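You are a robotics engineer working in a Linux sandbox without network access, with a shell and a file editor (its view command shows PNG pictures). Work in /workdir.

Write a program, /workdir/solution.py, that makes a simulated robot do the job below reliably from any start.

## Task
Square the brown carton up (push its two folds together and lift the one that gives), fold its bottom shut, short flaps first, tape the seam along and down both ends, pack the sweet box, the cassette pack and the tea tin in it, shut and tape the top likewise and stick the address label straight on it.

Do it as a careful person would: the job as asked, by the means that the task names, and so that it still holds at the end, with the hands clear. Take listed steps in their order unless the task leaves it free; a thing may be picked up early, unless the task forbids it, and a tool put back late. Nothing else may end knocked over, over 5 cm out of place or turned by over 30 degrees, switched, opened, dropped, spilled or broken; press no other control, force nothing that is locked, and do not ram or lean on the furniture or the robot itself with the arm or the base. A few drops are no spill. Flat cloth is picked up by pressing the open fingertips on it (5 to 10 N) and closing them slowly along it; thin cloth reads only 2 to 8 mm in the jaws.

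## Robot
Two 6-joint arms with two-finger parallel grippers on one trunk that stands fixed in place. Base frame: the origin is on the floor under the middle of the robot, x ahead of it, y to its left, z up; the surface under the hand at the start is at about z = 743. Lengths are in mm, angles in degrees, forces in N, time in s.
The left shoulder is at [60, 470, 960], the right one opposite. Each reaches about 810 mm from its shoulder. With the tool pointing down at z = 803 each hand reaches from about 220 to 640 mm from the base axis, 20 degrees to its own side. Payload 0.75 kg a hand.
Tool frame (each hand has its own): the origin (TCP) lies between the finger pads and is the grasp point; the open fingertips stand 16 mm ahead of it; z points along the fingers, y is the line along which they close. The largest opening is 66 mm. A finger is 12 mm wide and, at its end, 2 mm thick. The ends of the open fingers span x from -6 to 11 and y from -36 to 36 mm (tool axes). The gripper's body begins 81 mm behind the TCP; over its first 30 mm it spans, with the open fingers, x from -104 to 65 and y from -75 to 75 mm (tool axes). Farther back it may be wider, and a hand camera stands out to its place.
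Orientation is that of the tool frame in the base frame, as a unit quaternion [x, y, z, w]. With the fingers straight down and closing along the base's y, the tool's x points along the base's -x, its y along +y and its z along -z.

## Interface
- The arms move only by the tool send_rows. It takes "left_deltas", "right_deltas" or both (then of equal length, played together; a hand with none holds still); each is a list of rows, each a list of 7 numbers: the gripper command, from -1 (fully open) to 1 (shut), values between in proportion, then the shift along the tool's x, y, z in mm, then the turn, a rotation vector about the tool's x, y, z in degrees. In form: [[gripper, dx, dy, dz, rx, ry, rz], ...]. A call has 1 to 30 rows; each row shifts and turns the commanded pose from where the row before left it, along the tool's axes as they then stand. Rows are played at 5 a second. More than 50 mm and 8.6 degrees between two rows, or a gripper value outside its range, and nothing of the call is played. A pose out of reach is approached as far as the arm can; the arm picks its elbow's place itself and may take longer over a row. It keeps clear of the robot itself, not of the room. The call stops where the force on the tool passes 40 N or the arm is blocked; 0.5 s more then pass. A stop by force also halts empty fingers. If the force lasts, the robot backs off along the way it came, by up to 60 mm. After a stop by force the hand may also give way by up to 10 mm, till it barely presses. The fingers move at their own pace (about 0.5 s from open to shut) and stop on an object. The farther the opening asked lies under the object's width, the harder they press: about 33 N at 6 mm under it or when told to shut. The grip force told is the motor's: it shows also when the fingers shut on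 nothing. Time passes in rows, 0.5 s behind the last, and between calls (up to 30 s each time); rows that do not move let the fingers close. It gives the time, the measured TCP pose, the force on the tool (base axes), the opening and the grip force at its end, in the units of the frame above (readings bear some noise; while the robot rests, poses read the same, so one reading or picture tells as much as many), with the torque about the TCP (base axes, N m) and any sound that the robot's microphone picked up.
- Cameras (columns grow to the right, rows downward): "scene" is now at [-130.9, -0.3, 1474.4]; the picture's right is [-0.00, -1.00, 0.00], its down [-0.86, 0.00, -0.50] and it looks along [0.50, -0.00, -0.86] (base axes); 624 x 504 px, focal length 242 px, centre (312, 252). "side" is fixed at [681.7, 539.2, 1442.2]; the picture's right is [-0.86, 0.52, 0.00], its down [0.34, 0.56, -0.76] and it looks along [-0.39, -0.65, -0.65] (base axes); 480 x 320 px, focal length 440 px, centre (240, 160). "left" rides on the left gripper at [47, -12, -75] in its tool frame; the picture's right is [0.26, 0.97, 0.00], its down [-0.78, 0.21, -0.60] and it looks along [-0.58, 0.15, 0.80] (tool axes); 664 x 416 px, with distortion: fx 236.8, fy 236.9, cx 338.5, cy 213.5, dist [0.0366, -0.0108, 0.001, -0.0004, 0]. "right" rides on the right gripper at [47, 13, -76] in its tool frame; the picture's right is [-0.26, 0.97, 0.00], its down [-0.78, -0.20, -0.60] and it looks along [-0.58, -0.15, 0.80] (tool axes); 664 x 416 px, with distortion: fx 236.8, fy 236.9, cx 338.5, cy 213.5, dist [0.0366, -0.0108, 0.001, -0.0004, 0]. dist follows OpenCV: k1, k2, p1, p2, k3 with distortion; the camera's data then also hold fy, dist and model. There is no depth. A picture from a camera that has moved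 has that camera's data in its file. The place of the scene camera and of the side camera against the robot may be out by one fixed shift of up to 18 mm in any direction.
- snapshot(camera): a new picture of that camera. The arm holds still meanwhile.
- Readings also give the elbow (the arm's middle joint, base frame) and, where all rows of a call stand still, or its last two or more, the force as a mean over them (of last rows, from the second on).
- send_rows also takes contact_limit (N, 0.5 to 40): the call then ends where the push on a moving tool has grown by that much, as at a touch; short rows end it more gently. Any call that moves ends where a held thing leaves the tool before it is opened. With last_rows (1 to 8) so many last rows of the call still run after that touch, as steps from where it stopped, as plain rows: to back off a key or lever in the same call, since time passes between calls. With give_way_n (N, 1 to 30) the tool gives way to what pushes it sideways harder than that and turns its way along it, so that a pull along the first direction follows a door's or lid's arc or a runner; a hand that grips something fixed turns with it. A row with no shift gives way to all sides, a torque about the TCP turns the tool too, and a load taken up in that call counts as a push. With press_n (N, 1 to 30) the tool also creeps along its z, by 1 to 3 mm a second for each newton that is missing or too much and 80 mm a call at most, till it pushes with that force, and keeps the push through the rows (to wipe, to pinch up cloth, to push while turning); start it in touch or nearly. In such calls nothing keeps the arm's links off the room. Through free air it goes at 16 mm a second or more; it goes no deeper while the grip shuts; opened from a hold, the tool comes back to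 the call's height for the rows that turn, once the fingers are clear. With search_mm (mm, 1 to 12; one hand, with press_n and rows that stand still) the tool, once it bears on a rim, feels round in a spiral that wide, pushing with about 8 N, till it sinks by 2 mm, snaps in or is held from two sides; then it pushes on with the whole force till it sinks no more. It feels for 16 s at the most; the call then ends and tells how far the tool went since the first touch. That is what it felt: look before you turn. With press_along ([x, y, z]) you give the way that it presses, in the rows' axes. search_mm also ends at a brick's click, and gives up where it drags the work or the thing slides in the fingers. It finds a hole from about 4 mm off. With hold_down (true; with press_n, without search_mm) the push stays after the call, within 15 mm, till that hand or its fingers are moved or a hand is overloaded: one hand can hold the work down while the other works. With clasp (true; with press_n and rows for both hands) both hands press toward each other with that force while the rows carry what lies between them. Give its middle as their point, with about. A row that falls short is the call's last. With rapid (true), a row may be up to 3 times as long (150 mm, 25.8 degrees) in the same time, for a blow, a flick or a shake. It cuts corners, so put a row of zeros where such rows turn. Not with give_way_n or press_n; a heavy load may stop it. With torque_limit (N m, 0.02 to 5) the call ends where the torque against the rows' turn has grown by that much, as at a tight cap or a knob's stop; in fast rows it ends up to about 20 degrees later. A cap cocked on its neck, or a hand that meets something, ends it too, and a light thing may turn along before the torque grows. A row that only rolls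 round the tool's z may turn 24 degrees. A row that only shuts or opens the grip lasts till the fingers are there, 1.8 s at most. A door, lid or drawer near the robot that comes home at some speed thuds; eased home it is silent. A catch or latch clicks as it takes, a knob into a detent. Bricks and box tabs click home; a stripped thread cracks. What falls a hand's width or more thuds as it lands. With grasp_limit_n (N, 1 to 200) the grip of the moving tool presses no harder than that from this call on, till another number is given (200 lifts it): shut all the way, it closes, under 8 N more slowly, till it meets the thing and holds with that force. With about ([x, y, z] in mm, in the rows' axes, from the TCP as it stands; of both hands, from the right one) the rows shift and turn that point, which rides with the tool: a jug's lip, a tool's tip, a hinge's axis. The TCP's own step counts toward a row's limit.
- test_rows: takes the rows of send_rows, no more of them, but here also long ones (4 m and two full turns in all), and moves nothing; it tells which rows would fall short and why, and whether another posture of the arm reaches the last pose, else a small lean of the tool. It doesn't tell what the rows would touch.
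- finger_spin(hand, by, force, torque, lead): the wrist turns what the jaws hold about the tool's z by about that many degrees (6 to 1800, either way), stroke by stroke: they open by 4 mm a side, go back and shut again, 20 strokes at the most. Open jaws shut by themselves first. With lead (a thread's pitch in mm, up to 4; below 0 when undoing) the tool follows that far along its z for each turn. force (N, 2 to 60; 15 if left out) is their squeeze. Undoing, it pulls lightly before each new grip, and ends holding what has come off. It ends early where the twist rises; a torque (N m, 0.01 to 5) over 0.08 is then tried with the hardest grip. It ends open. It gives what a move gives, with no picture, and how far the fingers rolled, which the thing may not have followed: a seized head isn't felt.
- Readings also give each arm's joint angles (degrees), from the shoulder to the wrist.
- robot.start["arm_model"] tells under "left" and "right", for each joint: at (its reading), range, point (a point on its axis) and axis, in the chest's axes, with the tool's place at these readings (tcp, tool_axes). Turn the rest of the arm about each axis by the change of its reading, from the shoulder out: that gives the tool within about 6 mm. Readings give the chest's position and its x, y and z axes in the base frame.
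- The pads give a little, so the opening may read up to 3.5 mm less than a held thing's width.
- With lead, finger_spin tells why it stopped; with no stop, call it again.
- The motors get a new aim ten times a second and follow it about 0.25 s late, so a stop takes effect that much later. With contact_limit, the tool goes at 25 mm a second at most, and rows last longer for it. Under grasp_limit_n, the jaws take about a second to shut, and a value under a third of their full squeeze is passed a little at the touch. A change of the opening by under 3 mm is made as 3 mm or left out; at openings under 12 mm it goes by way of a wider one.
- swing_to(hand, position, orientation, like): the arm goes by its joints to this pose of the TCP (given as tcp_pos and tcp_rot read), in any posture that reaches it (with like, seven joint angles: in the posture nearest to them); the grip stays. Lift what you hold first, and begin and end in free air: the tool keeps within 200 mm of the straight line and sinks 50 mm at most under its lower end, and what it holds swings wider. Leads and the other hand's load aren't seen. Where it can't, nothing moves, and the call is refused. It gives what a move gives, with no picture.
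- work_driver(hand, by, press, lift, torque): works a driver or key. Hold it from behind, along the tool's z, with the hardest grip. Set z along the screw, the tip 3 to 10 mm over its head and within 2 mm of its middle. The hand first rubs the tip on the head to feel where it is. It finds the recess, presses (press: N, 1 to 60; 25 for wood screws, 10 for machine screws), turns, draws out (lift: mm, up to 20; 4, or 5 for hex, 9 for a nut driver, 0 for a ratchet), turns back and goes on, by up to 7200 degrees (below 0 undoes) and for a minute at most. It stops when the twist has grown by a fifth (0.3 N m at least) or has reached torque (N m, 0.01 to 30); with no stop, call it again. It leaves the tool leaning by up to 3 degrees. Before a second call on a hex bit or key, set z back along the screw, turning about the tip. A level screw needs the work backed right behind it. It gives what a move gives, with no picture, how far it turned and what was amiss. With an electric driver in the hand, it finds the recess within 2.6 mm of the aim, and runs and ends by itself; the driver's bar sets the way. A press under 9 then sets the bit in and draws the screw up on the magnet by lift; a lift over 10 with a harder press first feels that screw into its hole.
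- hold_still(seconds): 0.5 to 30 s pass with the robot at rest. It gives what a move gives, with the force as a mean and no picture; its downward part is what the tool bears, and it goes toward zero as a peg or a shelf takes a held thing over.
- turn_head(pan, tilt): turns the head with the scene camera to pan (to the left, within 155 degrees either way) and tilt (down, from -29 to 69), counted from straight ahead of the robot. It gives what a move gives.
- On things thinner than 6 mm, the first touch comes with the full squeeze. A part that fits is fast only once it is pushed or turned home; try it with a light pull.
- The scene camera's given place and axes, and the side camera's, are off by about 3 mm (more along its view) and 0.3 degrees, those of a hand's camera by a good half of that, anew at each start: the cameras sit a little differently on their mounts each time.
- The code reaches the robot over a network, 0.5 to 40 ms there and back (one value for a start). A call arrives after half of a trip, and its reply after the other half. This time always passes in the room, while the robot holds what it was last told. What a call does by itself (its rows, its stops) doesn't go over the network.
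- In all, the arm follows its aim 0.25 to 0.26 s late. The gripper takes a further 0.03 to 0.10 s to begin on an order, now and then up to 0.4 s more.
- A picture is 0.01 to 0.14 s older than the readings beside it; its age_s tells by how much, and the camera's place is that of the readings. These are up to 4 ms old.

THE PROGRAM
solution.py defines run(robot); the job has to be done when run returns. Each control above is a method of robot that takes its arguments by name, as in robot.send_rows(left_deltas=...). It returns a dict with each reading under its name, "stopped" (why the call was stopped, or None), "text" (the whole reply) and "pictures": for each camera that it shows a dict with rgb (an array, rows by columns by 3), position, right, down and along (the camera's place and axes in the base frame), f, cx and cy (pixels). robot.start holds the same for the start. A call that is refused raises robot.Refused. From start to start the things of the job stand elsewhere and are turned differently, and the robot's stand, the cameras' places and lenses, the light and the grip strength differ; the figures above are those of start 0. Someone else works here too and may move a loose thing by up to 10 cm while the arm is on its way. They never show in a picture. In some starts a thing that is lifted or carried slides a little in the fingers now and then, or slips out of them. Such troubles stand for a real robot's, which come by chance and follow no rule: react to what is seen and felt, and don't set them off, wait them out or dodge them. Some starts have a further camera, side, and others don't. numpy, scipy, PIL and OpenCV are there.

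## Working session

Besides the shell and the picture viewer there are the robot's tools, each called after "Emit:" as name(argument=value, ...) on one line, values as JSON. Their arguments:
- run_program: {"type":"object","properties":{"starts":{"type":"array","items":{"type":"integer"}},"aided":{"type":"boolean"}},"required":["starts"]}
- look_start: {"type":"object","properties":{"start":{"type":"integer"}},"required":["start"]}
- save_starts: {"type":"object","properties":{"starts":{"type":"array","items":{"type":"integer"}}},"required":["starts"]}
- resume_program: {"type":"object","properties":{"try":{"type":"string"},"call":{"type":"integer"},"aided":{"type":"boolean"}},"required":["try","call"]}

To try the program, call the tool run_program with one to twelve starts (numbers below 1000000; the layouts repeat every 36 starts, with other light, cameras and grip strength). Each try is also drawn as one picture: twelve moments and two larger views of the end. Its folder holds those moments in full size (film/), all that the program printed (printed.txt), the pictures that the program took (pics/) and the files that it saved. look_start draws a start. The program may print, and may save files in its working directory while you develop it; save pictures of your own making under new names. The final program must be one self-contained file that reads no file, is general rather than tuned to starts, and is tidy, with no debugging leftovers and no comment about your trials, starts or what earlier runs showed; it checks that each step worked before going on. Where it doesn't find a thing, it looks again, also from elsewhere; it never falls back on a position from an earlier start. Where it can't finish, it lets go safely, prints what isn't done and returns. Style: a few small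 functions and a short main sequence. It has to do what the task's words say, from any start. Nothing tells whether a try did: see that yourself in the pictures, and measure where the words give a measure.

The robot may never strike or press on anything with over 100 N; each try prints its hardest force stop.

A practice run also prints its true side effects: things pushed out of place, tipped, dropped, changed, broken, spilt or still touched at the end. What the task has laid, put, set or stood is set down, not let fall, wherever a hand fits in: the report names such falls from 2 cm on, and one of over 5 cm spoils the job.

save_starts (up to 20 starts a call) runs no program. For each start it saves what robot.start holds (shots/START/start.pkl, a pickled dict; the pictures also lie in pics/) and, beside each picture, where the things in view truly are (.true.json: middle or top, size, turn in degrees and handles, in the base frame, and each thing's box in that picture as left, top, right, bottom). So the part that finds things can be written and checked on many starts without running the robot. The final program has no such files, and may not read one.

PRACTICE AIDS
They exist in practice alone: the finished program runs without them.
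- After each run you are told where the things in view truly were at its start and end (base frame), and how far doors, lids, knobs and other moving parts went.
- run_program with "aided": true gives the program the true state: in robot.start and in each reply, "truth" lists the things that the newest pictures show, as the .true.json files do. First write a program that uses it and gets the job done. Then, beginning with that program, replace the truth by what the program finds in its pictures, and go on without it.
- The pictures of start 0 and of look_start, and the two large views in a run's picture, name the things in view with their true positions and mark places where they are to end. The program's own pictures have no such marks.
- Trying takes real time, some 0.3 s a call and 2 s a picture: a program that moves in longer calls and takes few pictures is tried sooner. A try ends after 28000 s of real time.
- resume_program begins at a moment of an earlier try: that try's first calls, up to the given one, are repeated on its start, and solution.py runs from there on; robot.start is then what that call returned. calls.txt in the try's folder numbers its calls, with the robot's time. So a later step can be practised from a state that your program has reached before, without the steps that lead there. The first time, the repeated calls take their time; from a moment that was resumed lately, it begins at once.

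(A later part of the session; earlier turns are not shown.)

```bash
cd /workdir && cat src/p5_cell.py
```

```text
# ---------------------------------------------------------------- what is known of the work

PARK = np.array([-10, -35, 125, 0, 70, 0.0])
SURVEY = np.array([[0, -5, 105, 0, 80, 0], [0, -15, 115, 40, 80, -60], [5, 0, 135, 75, 65, 40], [25, 15, 90, 45, 70, 90],
                   [50, 30, 70, 0, 65, -100], [70, 0, 110, -20, 40, -10], [75, -10, 138, -70, 45, 60],
                   [10, -15, 140, -100, -45, -90.0]])
# Where the things are looked for: the middle of a region, its half sizes, and their turns.
ANYWHERE = (480, -200), (300, 660)
REGIONS = {"sweet box": (*ANYWHERE, range(0, 180, 10)), "cassette pack": (*ANYWHERE, range(0, 180, 10)), "tea tin": (*ANYWHERE, [0]),
           "tape gun": (*ANYWHERE, range(-180, 180, 8)), "feeder": (*ANYWHERE, range(-180, 1, 12)),
           "carton": ((450, -130), (220, 320), range(-135, -40, 3)), "leaflet": ((740, -250), (170, 350), range(-125, -55, 3)),
           "table": ((580, -230), (140, 330), range(-116, -64, 2))}
THINGS = [name for name in REGIONS if name != "table"]
UNSEEN = [block(pose((520, 0, 750), rot(Y * 36)), (0, -900, 0), (200, 300, 335)), block(pose(), (0, -2000, 0), (2000, 2000, 830))]


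def grid(x, y, step):
    """Level shifts of up to so much either way."""
    return np.array([(*place, 0) for place in itertools.product(*(np.arange(-(r // step), r // step + 1) * step for r in (x, y)))], float)


class Cell:
    """The table and the things on it. Their state is x, y, turn and height; that of the arms and cameras is their error."""

    def __init__(self, robot):
        self.robot = robot
        self.errors = {name: np.zeros(6) for name in ("left", "right", "left camera", "right camera", "scene camera")}
        self.state = {name: np.zeros(6) for name in self.errors}
        self.state.update(table=np.array([550, -200, -90, 741.0]), square=np.array([2.0]), flaps=np.zeros(4), slip=np.zeros(6))
        self.lying, self.flipped, self.taped, self.toppled, self.wood, self.views = True, False, False, {}, None, []
        self.arms = Arms(robot, self.state, self.obstacles)

    def spot(self, place):
        x, y, turned, height = (*place, 0)[:4]
        return pose((x, y, height + self.state["table"][3]), rot(UP * turned))

    def place(self, T):
        return np.array([*T[:2, 3], heading(T[:3, 0]), T[2, 3] - self.state["table"][3]])

    def frame(self, name):
        for arm in self.arms.arm.values():
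            if arm.load.name == name:
                return arm.tool @ pose(self.state["slip"][:3], rot(self.state["slip"][3:])) @ inv(arm.load.grip)
        T, square = self.spot(self.state[name]), self.state["square"][0]
        if name != "carton":
            return T @ TOPPLED[name] if self.toppled.get(name) else T
        if self.lying:
            return T @ pose((WIDTH / 2 * cos(square), 0, WIDTH / 2 * sin(square) + CARD), rot(X * 90))
        return T @ pose(UP * (LID if self.flipped else STAND))

    def parts(self, name):
        if name == "plate":
            return [PLATE]
        if name == "table":
            return [block(self.spot(self.state[name][:3]), (-584, -346, -25), (584, 346, 0), self.wood)]
        if name == "carton":
            return carton_parts(self.frame(name), self.state["square"][0], None if self.taped else self.state["flaps"],
                                None if self.flipped else np.zeros(4))
        return SHAPES[name](self.frame(name))

    def obstacles(self, *but):
        if self.wood is None:
            return TRUNK + UNSEEN
        table, but = self.spot(self.state["table"][:3]), [*but, *[self.arms[hand].load.name for hand in SIDE]]
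        walls = [block(table, (-900, 360, 0), (900, 900, 900)), block(table, (610, -346, 0), (900, 900, 900))]
        return TRUNK + walls + [part for name in REGIONS if name in self.state and name not in but for part in self.parts(name)]

    def snap(self, camera):
        picture = self.robot.snapshot(camera=camera)["pictures"][camera]
        return View(camera, picture, *({hand: getattr(self.arms[hand], key) for hand in SIDE} for key in ("joints", "opening")))

    def fit(self, views, names, spreads, reaches=(4, 3, 2, 1.5)):
        priors = {name: (self.errors.get(name, self.state[name]), spread) for name, spread in spreads.items()}
        return fit_edges(views, self.state, lambda: [part for name in names for part in self.parts(name)],
                         priors, self.obstacles("table", *names), reaches)

    def score(self, views, name, shifts=ZERO[None], coarse=1):
        """How well a thing matches the pictures when it is moved by each of the shifts."""
        parts, others = self.parts(name), self.obstacles("table", name) if name in THINGS else [PLATE]
        blurs = [0.7 * coarse ** (1 if view.camera == "scene" else 3) for view in views]
        return norm(np.column_stack([match(view, self.state, parts, others, shifts, blur) for view, blur in zip(views, blurs)]))

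    def scan(self, views, name, middle, size, turns, ground=()):
        """The places in a region where a thing matches the pictures best. Of many pictures, the first one makes the short list."""
        state, found, region = self.state, [], grid(*size, 12)
        taken = np.array([ZERO, *[apply(self.frame(other), UP * 5) for other in THINGS if other in state and other != name]])
        height = state[name][3] if name in state else 0
        if ground:
            region = region[distance(apply(self.spot((*middle, 0, height)), region), ground) < 8]
        for turned in turns:
            state[name] = np.array([*middle, turned, height], float)
            shifts = region[distance(taken - region[:, None], self.parts(name)).min(1) > 4]
            rough = self.score(views if len(views) <= 3 else views[:1], name, shifts, 2)
            short = np.argsort(-rough)[:40]
            shifts = (shifts[short, None] + 3 * CORNERS[::2] * (1, 1, 0)).reshape(-1, 3)
            scores = np.repeat(rough[short], 4) + self.score(views, name, shifts, 1.15)
            found.append((-scores.max(), state[name] + [*shifts[scores.argmax()], 0]))
        return [place for _, place in sorted(found, key=first)[:4]]

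    def fit_best(self, views, name, guesses, spreads, reaches=(4, 3, 2, 1.5), doubt=0):
        """Fit a thing from some guesses of the first entry of spreads, and keep the best fit. One far from the first guess is doubted."""
        before, key, fitted = {key: self.state[key] for key in spreads}, next(iter(spreads)), []
        for guess in guesses:
            self.state.update({key: np.array(value, float) for key, value in {**before, key: guess}.items()})
            self.fit(views, [name], spreads, reaches)
            trust = 1 - doubt * min(norm(self.state[key] - guesses[0]) / 60, 1)
            fitted.append((trust * self.score(views, name)[0], {key: self.state[key] for key in spreads}))
        score, best = max(fitted, key=first)
        self.state.update(best)
        return score

    def find(self, views, name, *region):
        """Search a region for a thing."""
        return self.fit_best(views, name, self.scan(views, name, *region), {name: (20, 20, 8, 0)})

    def track(self, views, name):
        """Search round the place where a thing is expected. The arms' errors may give a little, to be right just there."""
        expected, turns = self.state[name], np.array([0] if name == "tea tin" else [-14, -7, 0, 7, 14])
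        spreads = {name: (12, 12, 5 * turns.any(), 0), **{view.camera: [0.15] * 6 for view in views if view.camera in SIDE}}
        if name == "carton" and self.state["square"][0] > 3 and not self.taped:
            spreads.update(square=[0 if self.flipped else 4], flaps=[0 if self.lying else 6, 0] * 2)
        guesses = self.scan(views, name, expected[:2], (132, 132), expected[2] + turns)
        return self.fit_best(views, name, [expected, *guesses[:3]], spreads, (8, 5, 3, 2), 0.15)

    def track_opened(self, views):
        """Track the lying carton, which may have sprung back by any angle."""
        before = dict(self.state)

        def fitted(angle):
            self.state.update(before, square=np.array([angle], float))
            return self.track(views, "carton"), dict(self.state)

        score, best = best_of(map(fitted, (89, 75, 60, 47, 35, 23, 11)), 0.55, 100)
        self.state.update(best)
        return score

    def track_flaps(self, views, before):
        """Each flap is where it is expected, halfway there or where it was before."""
        for flap in np.flatnonzero(np.abs(self.state["flaps"] - before) > 25):
            flaps = self.state["flaps"]
            guesses = [flaps + share * (before - flaps) * (np.arange(4) == flap) for share in (0, 0.5, 1)]
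            self.fit_best(views, "carton", guesses, {"flaps": [8] * 4}, (6, 3), 0.04)

    def find_mount(self, hand, views):
        """Find how a hand's camera sits on it, by where it shows the open fingers."""
        view = View(hand, dict(views[0].picture, rgb=np.mean([view.rgb for view in views], 0)), views[0].joints, views[0].widths)
        view.mask, edges = np.ones(view.rgb.shape[:2], np.uint8), np.vstack([FINGER_EDGES, FINGER_EDGES * (1, -1, 1)])
        fingers = Part(forward(hand, view.joints[hand] + self.state[hand]), np.full(3, 0.1), edges, None)
        fit_edges([view], self.state, lambda: [fingers], {hand + " camera": (ZERO, (1.5, 1.5, 3))}, (), (10, 10, 6, 3, 2))

    def align(self, hand, views):
        """Find roughly by how much an arm's joints are misread."""
        parts = [part for name in THINGS for part in self.parts(name)]
        for blur, spread in ((5, 2.5), (2.5, 1)):
            strokes = [stroke_ends(parts, *seen_strokes(view, self.state, parts, TRUNK, 6 * blur)) for view in views]

            def score(errors):
                total = np.zeros(len(errors))
                for view, ends in zip(views, strokes):
                    places = forward(hand, view.joints[hand] + errors) @ inv(forward(hand, view.joints[hand])) @ view.told
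                    uv = view.pixels(apply(inv(places), ends[::len(ends) // 100 + 1].reshape(-1, 3)))
                    total += edge_score(view, uv.reshape(len(errors), -1, 2, 2), blur).sum(1)
                return total

            self.state[hand] = search(score, self.state[hand], spread * np.array([0.6, 0.5, 0.5, 1, 1, 1]))

    def calibrate(self, views):
        """Find the things. Then fit them, the table's height and the errors of the arms and cameras to all pictures at once."""
        self.wood = tuple(np.median(sample(views[0].rgb, views[0].project(self.state, (520, -200, 740) + grid(150, 400, 20))), 0))
        for name, region in REGIONS.items():
            self.find(views[:1], name, *region)
        places = {name: (20, 20, 5 * (name != "tea tin"), 0) for name in THINGS}
        places.update({"table": (0, 0, 0, 10), "scene camera": [9] * 3 + [0.3] * 3})
        self.fit(views[:1], [*THINGS, "plate"], places, (6, 4, 3, 2))
        for hand in SIDE:
            own = [view for view in views if view.camera == hand]
            self.find_mount(hand, own)
            self.align(hand, own)
            places.update({hand: (1.5, 0.7, 0.7, 3, 3, 3), hand + " camera": [0] * 3 + [0.2] * 3})
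        self.fit(views, [*THINGS, "plate"], places, (12, 10, 8, 5, 4))
        for name in THINGS:
            if name == "carton" or self.score(views, name)[0] < 0.6:
                self.find(views, name, *REGIONS[name])
        self.find(views[:1], "table", *REGIONS["table"])
        met = self.fit(views, [*THINGS, "plate"], places, (5, 3, 2))
        self.errors = {name: self.state[name].copy() for name in self.errors}
        return met.mean()

    def survey(self):
        """Look at the table with the head and, from many sides, with both hands."""
        self.arms.call("turn_head", pan=-10, tilt=52)
        for hand in SIDE:
            self.arms.travel(hand, PARK, 66)
        views = [self.snap("scene")]
        for hand in SIDE:
            for posture in SURVEY:
                self.arms.travel(hand, posture)
                views.append(self.snap(hand))
            self.arms.travel(hand, PARK)
        if self.calibrate(views) < 0.15:
            raise Failed("the things on the table are not made out")

    def locate(self, name, *hands):
        """Look where a thing is now, with the head and these hands."""
        self.views, expected = [self.snap(camera) for camera in ("scene", *hands)], self.state[name]
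        opened = name == "carton" and self.lying and self.state["square"][0] > 3
        self.sure = self.track_opened(self.views) if opened else self.track(self.views, name)
        if self.sure < 0.25:
            self.state[name] = expected
            raise Lost(name)

    def seek(self, views, name):
        """Search the table and the robot's plate for a thing that may have fallen."""
        found, turns = [], range(0, 180, 15) if name in GOODS else self.state[name][2] + np.arange(-48, 49, 6)
        regions = {0: ANYWHERE, PLATE_TOP - self.state["table"][3]: ((30, 0), (140, 380))}
        for toppled, height in itertools.product({False, name in TOPPLED}, regions if name in GOODS else [0]):
            self.toppled[name], self.state[name] = toppled, np.array([0, 0, 0, height])
            score = self.find(views, name, *regions[height], range(0, 360, 8) if name == "tape gun" else turns, [PLATE, *self.parts("table")])
            found.append((score, toppled, self.state[name]))
        score, self.toppled[name], self.state[name] = max(found, key=first)
        if name in GOODS and distance(apply(self.spot(self.state[name]), UP * 5), self.parts("carton")) < 4:
            self.state[name][3] = 9
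        return score

    def recover(self, name, hand):
        """Look all over for a lost thing, from more and more sides."""
        views, expected = [self.snap(camera) for camera in ("scene", hand)], self.state[name]
        for posture in SURVEY[3:7]:
            if self.seek(views, name) > 0.3:
                return
            self.state[name] = expected
            self.arms.travel(hand, posture)
            views = [self.snap(camera) for camera in (hand, "scene")]
        raise Failed(f"the {name} is not to be found")

    def tape_gaps(self):
        """How far from the seam's middle, along it and on down the ends, the newest pictures show no tape. It is redder than the card."""
        B, way = self.frame("carton"), np.arange(-END - 52, END + 53, 2)
        down, seen = np.maximum(np.abs(way) - END, 0), np.abs(np.abs(way) - END) < 9
        points = np.stack(np.broadcast_arrays(np.clip(way, -END, END), np.c_[[-12, 12, -50, -38, 38, 50]], LID - down), -1)
        for view in self.views:
            uv, eye = view.project(self.state, apply(B, points)), inv(B) @ view.place(self.state)
            red = np.log(sample(view.blurred(0.7), uv)) @ (2, 0, -2)
            in_sight = sample(view.clear(self.state), uv)[2:].any(0) & ((down == 0) | (np.sign(way) * eye[0, 3] > END))
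            seen |= in_sight & (red[:2].min(0) - red[2:].max(0) > 0.2)
        return np.abs(way[~seen])

    def locate_held(self, hand):
        """Look how the load sits in a hand."""
        self.track_held([self.snap(camera) for camera in (hand, "scene")], self.arms[hand])

    def track_held(self, views, arm):
        name, slides, guesses = arm.load.name, grid(21, 21, 3)[:, [0, 2, 1]], [np.zeros(6)]
        for pitch in (-4, 0, 4):
            self.state["slip"][4] = pitch
            scores = self.score(views[:1], name, slides @ arm.tool[:3, :3].T, 1.8) * (1 - norm(slides) / 200)
            guesses.append([*slides[scores.argmax()], 0, pitch, 0])
        self.fit_best(views, name, guesses, {"slip": (3, 1, 3, 1, 1.5, 1), arm.hand: [0.15] * 6}, (12, 8, 5, 3), 0.3)
        arm.load = load_of(name, inv(self.frame(name)) @ arm.tool)
        self.state["slip"] = np.zeros(6)
```

```bash
cd /workdir && cat src/p6_ways.py src/p7_plan.py
```

```text
# ---------------------------------------------------------------- the hands' paths
# A path is a dict of legs, each a list of aims. These functions give the paths that a hand may take for one step.
# B is the carton's pose, with x along its seam and z up; F is the place on the table under it.

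TIP, PAD = np.array([9.0, 0, 16]), np.array([2.0, 0, 16])       # the fingers' end: its edge under the camera, its middle


def raised(T, height):
    return pose(UP * height) @ T


def pointing(azimuth, lean):
    """The fingers point down, but by so much toward the azimuth, with the hand's camera beneath."""
    return rot(UP * azimuth) @ rot(Y * (180 - lean))


def touch(B, place, R, force=ZERO, width=None, point=TIP):
    return Aim(B @ pose(place - R @ point, R), B[:3, :3] @ force, point, width)


def drag_paths(start, goal, hand, alone=False):
    """Draw the flat carton over the table under the fingertips. One hand alone leads it; it takes both to turn it."""
    way = apply(inv(start), goal[:3, 3])
    spot = X * 50 + way / norm(way / (80, 45, 1) + 1e-6) if alone else X * (-90 if hand == "left" else 95)
    for lean, azimuth in itertools.product((10, 14), (0, 30, -30) if hand == "left" else (180, 140, 90, 270)):
        def aim(F, height, push=0):
            return touch(F, spot + UP * (height + np.interp(spot[0], (-110, 40), (7, 12))), pointing(azimuth, lean), -UP * push, 0, PAD)

        yield {"near": [aim(start, 45), aim(start, 12)], "feel": [aim(start, 0, push) for push in (0, 5, 10, 10)],
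               "carry": [aim(F, -1, 7) for F in (start, goal)], "leave": [aim(goal, 3), aim(goal, 45)]}


def unturned(start, goal):
    """Where the flat carton is drawn to before it is turned."""
    return pose(apply(goal, X * 30) - apply(start, X * 30)) @ start


def square_paths(F, hand, squeeze=0, level=11, opened=0):
    """Push the folds together and lift the right one in an arc; then draw it far past square, as the card springs back.

    While the push is hard, the left fingers stand edgewise, so that they do not wedge in between the layers."""
    for sway, way in itertools.product((0, 12), (1, -1)):
        def aim(u, height, tilt, force=ZERO):
            spin = np.interp(tilt, (26, 38), (90, 0)) * (hand == "left")
            R = rot(X * sway) @ axes((SIDE[hand] * sin(tilt), 0, -cos(tilt)), (sin(spin), -way * cos(spin), 0))
            width, point = (0, (2 + 5 * sin(spin), -2 * way * cos(spin), 16)) if hand == "left" else (66, (2, -33 * way, 12))
            return touch(F, (u, 0, height), R, force, width, np.array(point, float))

        def by_fold(gap, above, push=0):
            return aim(LENGTH / 2 + WIDTH * cos(opened) + gap, max(level + above, WIDTH * sin(opened) + above / 2), 17, -X * push)

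        def arc(angle):
            angle = max(angle, opened + 3)
            fold = np.array([LENGTH + WIDTH * cos(angle), 0, WIDTH * sin(angle)])
            force = np.interp(angle, (8, 25, 50), (squeeze + 4, 13, 6)) * unit(fold)
            if hand == "left":
                return aim(-107, 1, np.interp(angle, (10, 95), (20, 49)), force * X - 2 * UP)
            return aim(fold[0] - 108, fold[2], 18.5 - angle / 10, -force)

        def over(angle, push, above=0):
            return aim(112 + WIDTH * cos(angle), 14 + WIDTH * sin(angle) + above, -5, -(UP + X / 4) * push)

        if hand == "left":
            path = {"near": [aim(-123, 60, 20), aim(-123, 14, 20)], "feel": [aim(-123, 4, 20, -UP * push) for push in (0, 5, 10, 10)],
                    "touch": [aim(u, 1, 20, X * squeeze * (u > -110) - 2 * UP) for u in (-123, -123, -111, -109, -109, -109)],
                    "pop": [aim(-108, 1, tilt, X * squeeze - 2 * UP) for tilt in (20, 20, 18, 16, 18, 20, 23, 25, 23, 20)]}
            rest = {"leave": [aim(-112, 3, 46), aim(-150, 45, 46), aim(-215, 105, 46)]}
        else:
            path = {"near": [by_fold(18, 50), by_fold(14, 6)],
                    "feel": [aim(274, 5, 17, -UP * push) if opened < 15 else by_fold(14, 6) for push in (0, 5, 10, 10)],
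                    "touch": [*[by_fold(gap, 0) for gap in (12, 9, 1)], *[by_fold(0, 0, squeeze)] * 3], "pop": [by_fold(0, 14, squeeze)] * 10}
            rest = {"press": [aim(122, 146, 10, -9 * UP - 4 * X), aim(122, 160, -2, -9 * UP - 2 * X)],
                    "over": [*[over(a, 9) for a in (90, 100, 110, 120)], over(120, 5, -29)], "back": [over(120, 0, -18), over(118, 0, 62)]}
        yield {**path, "start": [arc(15), arc(25), arc(36)], "lift": [arc(50), arc(65), arc(85)], **rest}


def clasp(poses, side, spot, width, squeeze, attitude):
    """Press on an end wall of the carton through a list of its poses; attitude(B) is the hand's, in the carton's axes."""
    def aim(B, gap, force=0):
        return touch(B, (-side * (END + gap), *spot), attitude(B), side * X * force, width, PAD)

    start, end = poses[0], poses[-1]
    return {"touch": [aim(start, 22), aim(start, 8), aim(start, 0), aim(start, 0, squeeze)],
            "carry": [aim(B, 0, squeeze) for B in [*dense(poses, 25, 7), end]], "leave": [aim(end, 0), aim(end, 6), aim(end, 22)]}


def roll_paths(B, F, angle, hand):
    """Lift the carton, roll it about its seam and set it down at F. The open fingertips only grip when nearly square on it."""
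    flip = angle == -180
    lifted, end = raised(B, F[2, 3] + 185 - B[2, 3]), raised(F, 185) @ turn(X * 180 * flip)
    poses = [B, lifted, lifted @ turn(X * angle / 2), end, raised(end, (LID if flip else STAND) - 185)]
    for roll in (0, -15, 15, -30, 30):
        R = rot(X * (angle + roll)) @ axes(SIDE[hand] * X, -UP)
        yield clasp(poses, SIDE[hand], (0, -22), 66, 11, lambda B: R @ rot(Y * -10 * (B[2, :3] @ R[:, 0])))


def slide_paths(poses, hand):
    """Slide the standing carton between the backs of the shut fingers."""
    side = SIDE[hand]
    for sway, way in itertools.product((0, -20, 20, -40, 45), (1, -1)):
        R = rot(X * sway) @ axes((side * sin(32), 0, -cos(32)), -way * Y)
        yield clasp(poses, side, (-52, 20), 0, 4, lambda B: R)


def flap_point(u, side, angle, radius, off):
    """A point by a long flap that is folded inward by the angle, so far off its middle plane to the outside."""
    return u, side * (HINGE[1] - radius * sin(angle) + off * cos(angle)), 53 + radius * cos(angle) + off * sin(angle)


def flare_paths(B, hand, _):
    """Fold a long flap outward."""
    side = SIDE[hand]
    legs = {"fold": [(0, 115, -22), (0, 55, -22), *[(-angle, 52, -4) for angle in range(0, 109, 18)]], "leave": [(-60, 52, -25), (-10, 115, -25)]}
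    for lean, azimuth in itertools.product((30, 42), (0, -25, 25)):
        R = pointing(90 - 90 * side + azimuth, lean)
        yield {leg: [touch(B, flap_point(-8 * side, side, *point), R, width=0) for point in arc] for leg, arc in legs.items()}


SHORT_ARC = [(-35, 60), (-5, 55), (20, 42), (35, 22), (38, -2)]     # inward and upward from a short flap's hinge


def tuck_paths(B, hand, _):
    """Fold a short flap of the empty carton right in and pinch it to its wall, so that it stays down."""
    side = SIDE[hand]
    legs = {"fold": [*[(*point, 66) for point in (*SHORT_ARC, (33, -15), (26, -27))], (22, -27, 50), (18, -27, 35), (14, -27, 16)],
            "leave": [(18, -27, 35), (26, -27, 66), (33, -15, 66), (38, 0, 66), (10, 105, 66)]}
    for tilt in (10, 20, 0, 25):
        R = rot(-Y * side * tilt) @ pointing(90, 25)
        yield {leg: [touch(B, (side * (inward - HINGE[0]), 45, 49 + up), R, width=width, point=16 * UP - Y * side * width / 2)
                     for inward, up, width in points] for leg, points in legs.items()}


def shut_paths(B, hand, flaps):
    """Both hands fold the short flaps. The left one straddles the far long flap and pinches it over them for the right one to press."""
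    for lean, azimuth in itertools.product((45, 55, 35), (0, 15, -15)) if hand == "left" else ():
        def aim(inward, up, tilt, width=66, back=0):
            R = rot(X * tilt) @ pointing(azimuth, lean)
            place = np.array([inward - HINGE[0], 33 - flaps[FAR] / 4, 49 + up]) - R[:, 2] * back
            return touch(B, place, R, width=width, point=TIP - Y * (width / 2 + 1))

        pinch, out = [aim(*SHORT_ARC[-1], 50, width) for width in (66, 55, 44, 33, 22, 22, 22, 22)], [aim(38, 3, 50, 36, 80)] * 3
        yield {"fold": [*[aim(*point, 0.8 * flaps[FAR]) for point in SHORT_ARC], *pinch, aim(38, 3, 50, 36), *out], "leave": out}
    for lean, azimuth in itertools.product((35, 45, 28), (160, 135, 180)) if hand == "right" else ():
        def aim(*place, push=0):
            return touch(B, place, pointing(azimuth, lean), -UP * push, 0)

        short, over = [aim(HINGE[0] - inward, -15, 49 + up) for inward, up in SHORT_ARC], [aim(75, -20, 140), aim(50, 46, 140), *[aim(50, 40, 75)] * 3]
        yield {"fold": [*short, *short[-1:] * 5, *over, aim(50, 38, LID), aim(50, 38, LID, push=14)],
               "leave": [aim(50, 38, LID + up) for up in (10, 50, 85)]}


def fold_paths(B, hand, flaps):
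    """Both hands fold the long flaps, pushing against each other. A hand whose flap is far ahead backs the carton's wall instead."""
    angle = flaps[FAR if hand == "left" else NEAR]
    legs = {"fold": [(angle, 53, 32, 0), *[(a, 53, 3, 0) for a in np.linspace(angle, 50, 5)], (70, 53, 3, 6), (88, 53, 2, 12)],
            "leave": [(75, 53, 5, 0), (45, 53, 12, 0), (35, 53, 75, 0)]}
    if angle > flaps[LONG].min() + 30:
        legs = {"fold": [(0, -12, 32, 0), *[(0, -12, 2, 0)] * 7], "leave": [(0, up, 32, 0) for up in (-12, 60)]}
    for leans, azimuth in itertools.product([(60, 45), (50, 45), (60, 53)], (-40, -25, -55) if hand == "left" else (115, 135, 90)):
        yield {leg: [touch(B, flap_point(0, SIDE[hand], *point), pointing(azimuth, np.interp(point[0], (20, 70), leans)), -UP * push, 0)
                     for *point, push in arc] for leg, arc in legs.items()}


def hold_path(B):
    """The left hand comes down with a finger on either long flap. Once the tape holds them, it moves beside the seam."""
    legs = {"hold": [(-60, 26, 80, -35, 66, 0), (-60, 24, 38, -35, 66, 0), (-60, 8, 20, -35, 66, 2), (-60, 2, 3, -35, 66, 6),
                     (-60, 0, 3, -50, 66, 6), (-60, 0, 0, -50, 66, 14)],
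            "press": [(-60, 0, 0, -50, 66, 14)],
            "aside": [(-60, 0, 9, -50, 66, 0), (-45, 58, 8, -55, 0, 0), (-45, 58, 0, -55, 0, 0), (-45, 58, 0, -55, 0, 18)]}
    return {leg: [touch(B, (u, v, LID + up), pointing(azimuth, 50), -UP * push, width) for u, v, up, azimuth, width, push in points]
            for leg, points in legs.items()}


def shove_paths(G, goal):
    """Slide the tape gun over the table by its handle."""
    for lean, azimuth in itertools.product((0, 15, -15, 30, -30), (0, 180)):
        aims = [touch(T, (-52, -17.5, 12), pointing(azimuth, lean), point=PAD) for T in (raised(G, 65), G, goal, raised(goal, 65))]
        yield {"touch": [aim._replace(width=56) for aim in aims[:2]], "carry": aims[2:3], "leave": aims[3:]}


def nudge_paths(F, way):
    """Push the feeder back by its front, beneath the label."""
    for azimuth in (90, 70, 110, 55, 125):
        def aim(y, push=0):
            return touch(F, (0, y - 50, 32), pointing(azimuth, 60), Y * push, 0)

        yield {"touch": [aim(-55), aim(-6)], "carry": [aim(0, 3), aim(way + 4, 7)], "leave": [aim(way - 55)]}


GUN_GRIP = pose((-56, -17.5, 24), axes((cos(50), 0, -sin(50)), UP))
GUN_HELD = pose((-56, -17.5, 24), axes((cos(39), 0, -sin(39)), UP))
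CANT = 15       # the roller leans on its free end, which keeps the gun's side plate off the carton


def rolling(B, grip, u, down, face, slant, twist=0, push=0, v=0):
    """The roller bears on the carton so far along and below its top; face is -90 on the first end, 0 on top, 90 on the last.

    The gun slants by so much from the upright, and the hand is turned on by twist, as the gun yields in its grip."""
    normal, travel = np.array([-sin(face), 0, cos(face)]), np.array([-cos(face), 0, -sin(face)])
    R = rot(-travel * CANT) @ axes(-Y, (sin(slant), 0, -cos(slant))) @ rot(X * twist / 2)
    T = B @ pose((u, v, LID - down) + 17.5 * normal, R) @ pose(-ROLLER) @ turn(-UP * twist, grip[:3, 3]) @ grip
    return Aim(T, B[:3, :3] @ (0.35 * travel - normal) * push, apply(inv(grip), ROLLER))


TAPING = {"near": [(END + 25, 20, -90, 12), (END + 22, 62, -90, 12)],
          "up": [(END + 2, 62, -90, 12), (END, 48, -90, 12, 8, 4), (END, 0, -90, 20, 8, 4), (END, 0, -45, 22, 6, 3),
                 (END - 10, 0, 0, 22, 4, 3), (80, 0, 0, 14, 2, 5), (55, 0, 0, 3, 0, 8), (30, 0, 0, 3, 0, 8)],
          "along": [(-95, 0, 0, 3, 0, 8), (-END - 4, 0, 0, 10, 0, 5), (-END - 10, -5, 45, 30, -2), (-END - 14, 19, 90, 66, -3, 0, -4)],
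          "down": [(-END, 17, 90, 66, -3, 4, -4), (-END + 2, 19, 90, 66, -4, 7, -4), (-END + 3, 61, 90, 61, -4, 7, -4)],
          "cut": [(-END, 63, 90, 42, -5, 3), (-END - 25, 58, 90, 46, -3), (-END - 30, -40, 90, 30)]}


def tape_path(B, grip):
    return {leg: [rolling(B, grip, *point) for point in points] for leg, points in TAPING.items()}


def look_paths(B, hand):
    """Look at an end wall."""
    for lean, turned in itertools.product((15, 30, 0), (0, -25, 25, -45, 45)):
        R = pointing(90 - 90 * SIDE[hand] + turned, lean)
        yield {"at": [touch(B, (-SIDE[hand] * END, 0, LID + 10) + 75 * np.cross(UP, R[:, 1]), R, width=66)]}


# Where each of the goods is to stand in the carton (x, y, turn) and how far the hand leans that puts it there.
PACKING = {"sweet box": (-25, 21, 8, 0), "cassette pack": (-30, -30, 8, 0), "tea tin": (72, -22, 0, 28)}


def goods_grip(name, azimuth, lean, off_centre=0):
    """A low thing is held by the very fingertips, to keep the gripper's body high."""
    length, width, height = GOODS[name]
    return pose((off_centre * (width - length) * cos(azimuth), 0, max(height - 15, 32)), pointing(azimuth, lean)) @ pose(X * -2)


def jaws_for(name):
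    return min(GOODS[name][1] + 22, 66) if name in GOODS else 56


def pick_paths(name, T, grip):
    """Straight down or, where something is in that way, along the fingers."""
    alike = range(0, 360, {"tea tin": 30, "tape gun": 360}.get(name, 180))
    ends = [T] if T[2, 2] > 0.5 else [T, T @ turn(Y * 180, UP * GOODS[name][2] / 2)]
    poses = [P for P in (end @ turn(UP * angle) @ grip for end in ends for angle in alike) if abs(P[2, 1]) < 0.1 < -P[2, 2]]
    ways = [(P, UP) for P in poses] + [(P, P[:3, 2] / P[2, 2]) for P in poses if name in GOODS and P[2, 2] > -0.95]
    heights = range(55, -1, -11) if name in GOODS else (1, 0)
    return ({"at": [Aim(pose(way * height) @ P, width=jaws_for(name)) for height in heights]} for P, way in ways)


def packing_grips(name):
    lean = PACKING[name][3]
    return [goods_grip(name, 0, lean), goods_grip(name, 180, -1.3 * lean)]


def pack_path(B, name, grip):
    """Into the middle of the carton's mouth, sideways and down onto its floor."""
    x, y, turned, _ = PACKING[name]
    places = [(0.6 * x, -25, 105), (0.7 * x, 0.6 * y, 45), (x, y, 25), (x, y, -35), (x, y, -47)]
    aims = [Aim(B @ pose(place, rot(UP * turned)) @ grip) for place in places]
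    return {"lower": aims, "leave": aims[::-1]}


def label_aim(L, R, y, height, width):
    """The jaws lie over and under the near end of the label, whose middle is at L."""
    return touch(L, (0, y, height), R, width=width, point=PAD - 9 * UP)


def label_grips():
    for azimuth, way in itertools.product((0, 25, -25, 50, -50, 75, -75), (1, -1)):
        yield rot(X * -29) @ rot(UP * azimuth) @ axes(Y, way * X)


def peel_path(feeder, R):
    L = feeder @ OFFERED
    return {"near": [label_aim(L, R, -80, 8, 26), label_aim(L, R, -68, 8, 26)], "touch": [label_aim(L, R, -35, 8, 26)],
            "lift": [label_aim(L, R, -35, 34, 0), label_aim(L, R, -43, 80, 0)]}


def lay_path(L, R):
    return {"lay": [label_aim(L, R, *place, 0) for place in ((-22, 80), (-22, 46), (-30, 29), (-34, 16), (-35, 10))],
            "leave": [label_aim(L, R, *place, 14) for place in ((-35, 15), (-35, 15), (-35, 15), (-68, 15), (-100, 45))]}


def smooth_paths(L):
    """Press the label's far end down, and all of it once the other hand has let go."""
    dabs = [(x, y, *dab) for y in (-30, 0, 30) for x in (-16, 16) for dab in ((8, 0), (0, 0), (0, 7), (0, 7), (8, 0))]
    legs = {"press": [(0, 25, 50, 0), (0, 25, 8, 0), (0, 25, 0, 0), (0, 25, 0, 7), (0, 25, 0, 7)], "dab": [(0, 25, 8, 0), *dabs, (16, 30, 50, 0)]}
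    for lean, azimuth in itertools.product((25, 35, 45), (-90, -115, -65, -140, -40, -165, -15)):
        yield {leg: [touch(L, place, pointing(azimuth, lean), -UP * push, 0) for *place, push in points] for leg, points in legs.items()}
# ---------------------------------------------------------------- where to work


def lattice(low, high):
    return np.array(list(itertools.product(*(np.linspace(a, b, int((b - a) / 45) + 2) for a, b in zip(low, high)))))


# The room that the carton takes up when flat, while it is squared and rolled, when it stands, and with its flaps spread.
FLAT_ROOM = lattice((-112, -129, 0), (262, 129, 8))
SQUARING_ROOM = np.vstack([lattice((-112, -129, 0), (200, 129, 160)), lattice((200, -129, 0), (255, 129, 50)),
                           apply(pose(X * -112, rot(Y * -45)), lattice((0, -129, 0), (0, 129, 155))), lattice((-END, -151, 120), (END, 151, 260))])
STANDING_ROOM = lattice((-END, -FLANK, 0), (END, FLANK, 260))
SPREAD_ROOM = lattice((-END, -155, 98), (END, 155, 150))
SHELF = np.array([(55, -85), (55, 80), (-50, 0)])      # the goods wait on the robot's plate, where both arms reach
SHELVED = block(pose(UP * PLATE_TOP), (-125, -105, 0), (110, 100, 70))
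ASIDE = ("table", "carton", *GOODS)


def places_near(place, x, y, turns):
    """Places round the given one, the nearest first."""
    shifts = [shift + UP * turned for shift in grid(x, y, 25) for turned in turns]
    return [place[:3] + shift for shift in sorted(shifts, key=lambda shift: norm(shift * (1, 1, 4)))]


def best_place(places, ratings):
    """The place whose worst rating is best, and that rating. Early places need not be as good as late ones."""
    best = -20, places[0]
    for i, place in enumerate(places):
        needed, worst = best[0] + 0.5, 99
        for rating in ratings(place):
            worst = min(worst, rating)
            if worst < needed:
                break
        else:
            best = worst, place
        if best[0] > (3 if i == 0 else 6 - i / 80):
            break
    return best


class Plan:
    """Where the tape gun and the label's feeder are to be, where the carton is squared and rolled, and where it is packed and taped."""

    def __init__(self, cell):
        self.cell, self.home, plans = cell, {name: cell.state[name] for name in ("tape gun", "feeder")}, []
        for back, aside in itertools.product((0, 34), (0, 60, 150)):
            cell.state.update(self.home, feeder=cell.place(cell.spot(self.home["feeder"]) @ pose(Y * back)))
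            rating, gun = best_place(places_near(self.home["tape gun"][:3] - Y * aside, 250, 25 if aside else 150, range(-30, 46, 15)), self.gun_ratings)
            cell.state["tape gun"] = np.array([*gun, 0])
            squaring, self.square = best_place(places_near(np.array([380, -130, -90]), 125, 150, range(-14, 15, 7)), self.square_ratings)
            taping, tape = best_place(places_near(np.array([410, -110, -40]), 125, 175, range(-20, 31, 10)), self.tape_ratings)
            plans.append((min(rating, squaring, taping), gun, cell.state["feeder"], self.square, tape))
            self.log = getattr(self, "log", []) + [(rating, gun, squaring, self.square, taping, tape)]
            if plans[-1][0] > 1.5:
                break
        cell.state.update({name: place.copy() for name, place in self.home.items()})
        _, self.gun, self.feeder, self.square, self.tape = max(plans, key=first)

    def rate(self, hand, paths, but=ASIDE, load=NO_LOAD, shelved=True):
        return self.cell.arms.choose(hand, paths, [SHELVED] * shelved + self.cell.obstacles(*but), load)[0]

    def clearance(self, room, poses, overhang, but=ASIDE):
        """Rates how freely something gets through these poses on the table."""
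        points = apply(dense(poses, 40, 10), room)
        parts = [part for part in self.cell.obstacles(*but) if part is not PLATE or room is not FLAT_ROOM]
        parts.append(block(self.cell.frame("feeder") @ OFFERED, (-30, -45, -45), (30, 45, 0)))
        beyond = distance(points[:, room[:, 2] == 0] - UP * 12, self.cell.parts("table")).max(1)
        gaps = np.minimum(distance(points, parts).min(1) - 8, overhang - beyond) / 2
        return gaps[-1] if gaps.min() > gaps[0] - 1 else gaps.min()

    def gun_ratings(self, place):
        home, G, but = self.cell.frame("tape gun"), self.cell.spot(place), ("table", "tape gun", *GOODS)
        yield self.rate("right", [{"at": [Aim(G @ GUN_GRIP, width=56)]}], but)
        if steps(home, G, 1, 1) > 1:
            yield self.clearance(np.vstack([lattice((-153, -28, 0), (-20, -7, 43)), lattice((-20, -55, 0), (153, 55, 55))]), [home, G], 20, but)
            yield self.rate("right", shove_paths(home, G), but)

    def square_ratings(self, place):
        start, F = self.cell.spot(self.cell.state["carton"]), self.cell.spot(place)
        halfway = unturned(start, F)
        yield min(self.clearance(SQUARING_ROOM, [F], 90), self.clearance(STANDING_ROOM, [F], 25))
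        yield self.clearance(FLAT_ROOM, [start, halfway, F], 85) + 4
        for hand in SIDE:
            yield self.rate(hand, tuck_paths(raised(F, STAND), hand, 0))
            yield self.rate(hand, roll_paths(raised(F, STAND), F, -180, hand))
            yield self.rate(hand, roll_paths(F @ pose((20, 0, FLANK), rot(X * 90)), F, -90, hand))
            yield self.rate(hand, square_paths(F, hand))
            yield self.rate(hand, drag_paths(halfway, F, hand))
        yield self.rate("right", drag_paths(start, halfway, "right", True))

    def tape_ratings(self, place):
        start, F = self.cell.spot(self.square), self.cell.spot(place)
        B, low = raised(F, STAND), raised(F, LID)
        yield self.clearance(STANDING_ROOM, [start, F], 25)
        yield self.clearance(np.vstack([STANDING_ROOM, SPREAD_ROOM]), [F], 25)
        for T, turned in itertools.product((B, low), (-4, 4)):
            yield self.rate("right", [tape_path(T @ turn(UP * turned), GUN_HELD)], (*ASIDE, "tape gun"), load_of("tape gun", GUN_HELD), T is B)
        for hand in SIDE:
            yield min(self.rate(hand, fold_paths(B, hand, np.zeros(4))), self.rate(hand, fold_paths(low, hand, np.array([-60, 90, 40, 90]))))
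            yield min(self.rate(hand, shut_paths(low, hand, [-60] * 4)), self.rate(hand, flare_paths(low, hand, 0)))
            yield self.rate(hand, slide_paths([raised(start, LID), low], hand))
        yield min(self.rate("left", [hold_path(T)]) for T in (B, low))
        for name in GOODS:
            yield self.rate("right", (pack_path(low, name, grip) for grip in packing_grips(name)))

    def labelling(self, B):
        """The best way to label the carton at B: its rating, the grip, the hands that lay and press, and the label's pose on it."""
        arms, parts = self.cell.arms, self.cell.obstacles("table", "carton")
        box, low_box = (block(B, (-END, -FLANK, -LID), (END, FLANK, top)) for top in (LID, LID - 16))
        places = [pose((0, 36 * side, LID), rot(UP * turned)) for side in (-1, 1) for turned in (-90, 90)]

        def rated(R, hands):
            peeling = arms.rate(hands[0], peel_path(self.cell.frame("feeder"), R), [box, *self.cell.obstacles(*ASIDE, "feeder")])[0]
            laying, L = max(((arms.rate(hands[0], lay_path(B @ L, R), [low_box, *parts])[0], L) for L in places), key=first)
            pressing = arms.choose(hands[1], smooth_paths(B @ L), parts)[0] if min(peeling, laying) > -6 else -6
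            return min(peeling, laying, pressing), R, hands, L

        return best_of(itertools.starmap(rated, itertools.product(label_grips(), itertools.permutations(SIDE))), 4)

    def label_ratings(self, place):
        start, F = self.cell.spot(self.cell.state["carton"]), self.cell.spot(place)
        if steps(start, F, 1, 1) > 1:
            yield self.clearance(STANDING_ROOM, [start, F], 10)
            yield min(self.rate(hand, slide_paths([raised(start, LID), raised(F, LID)], hand)) for hand in SIDE)
        yield 3 * self.labelling(raised(F, LID))[0]

    def label_place(self):
        return best_place(places_near(self.cell.state["carton"], 50, 225, [0])[::2], self.label_ratings)[1]
```

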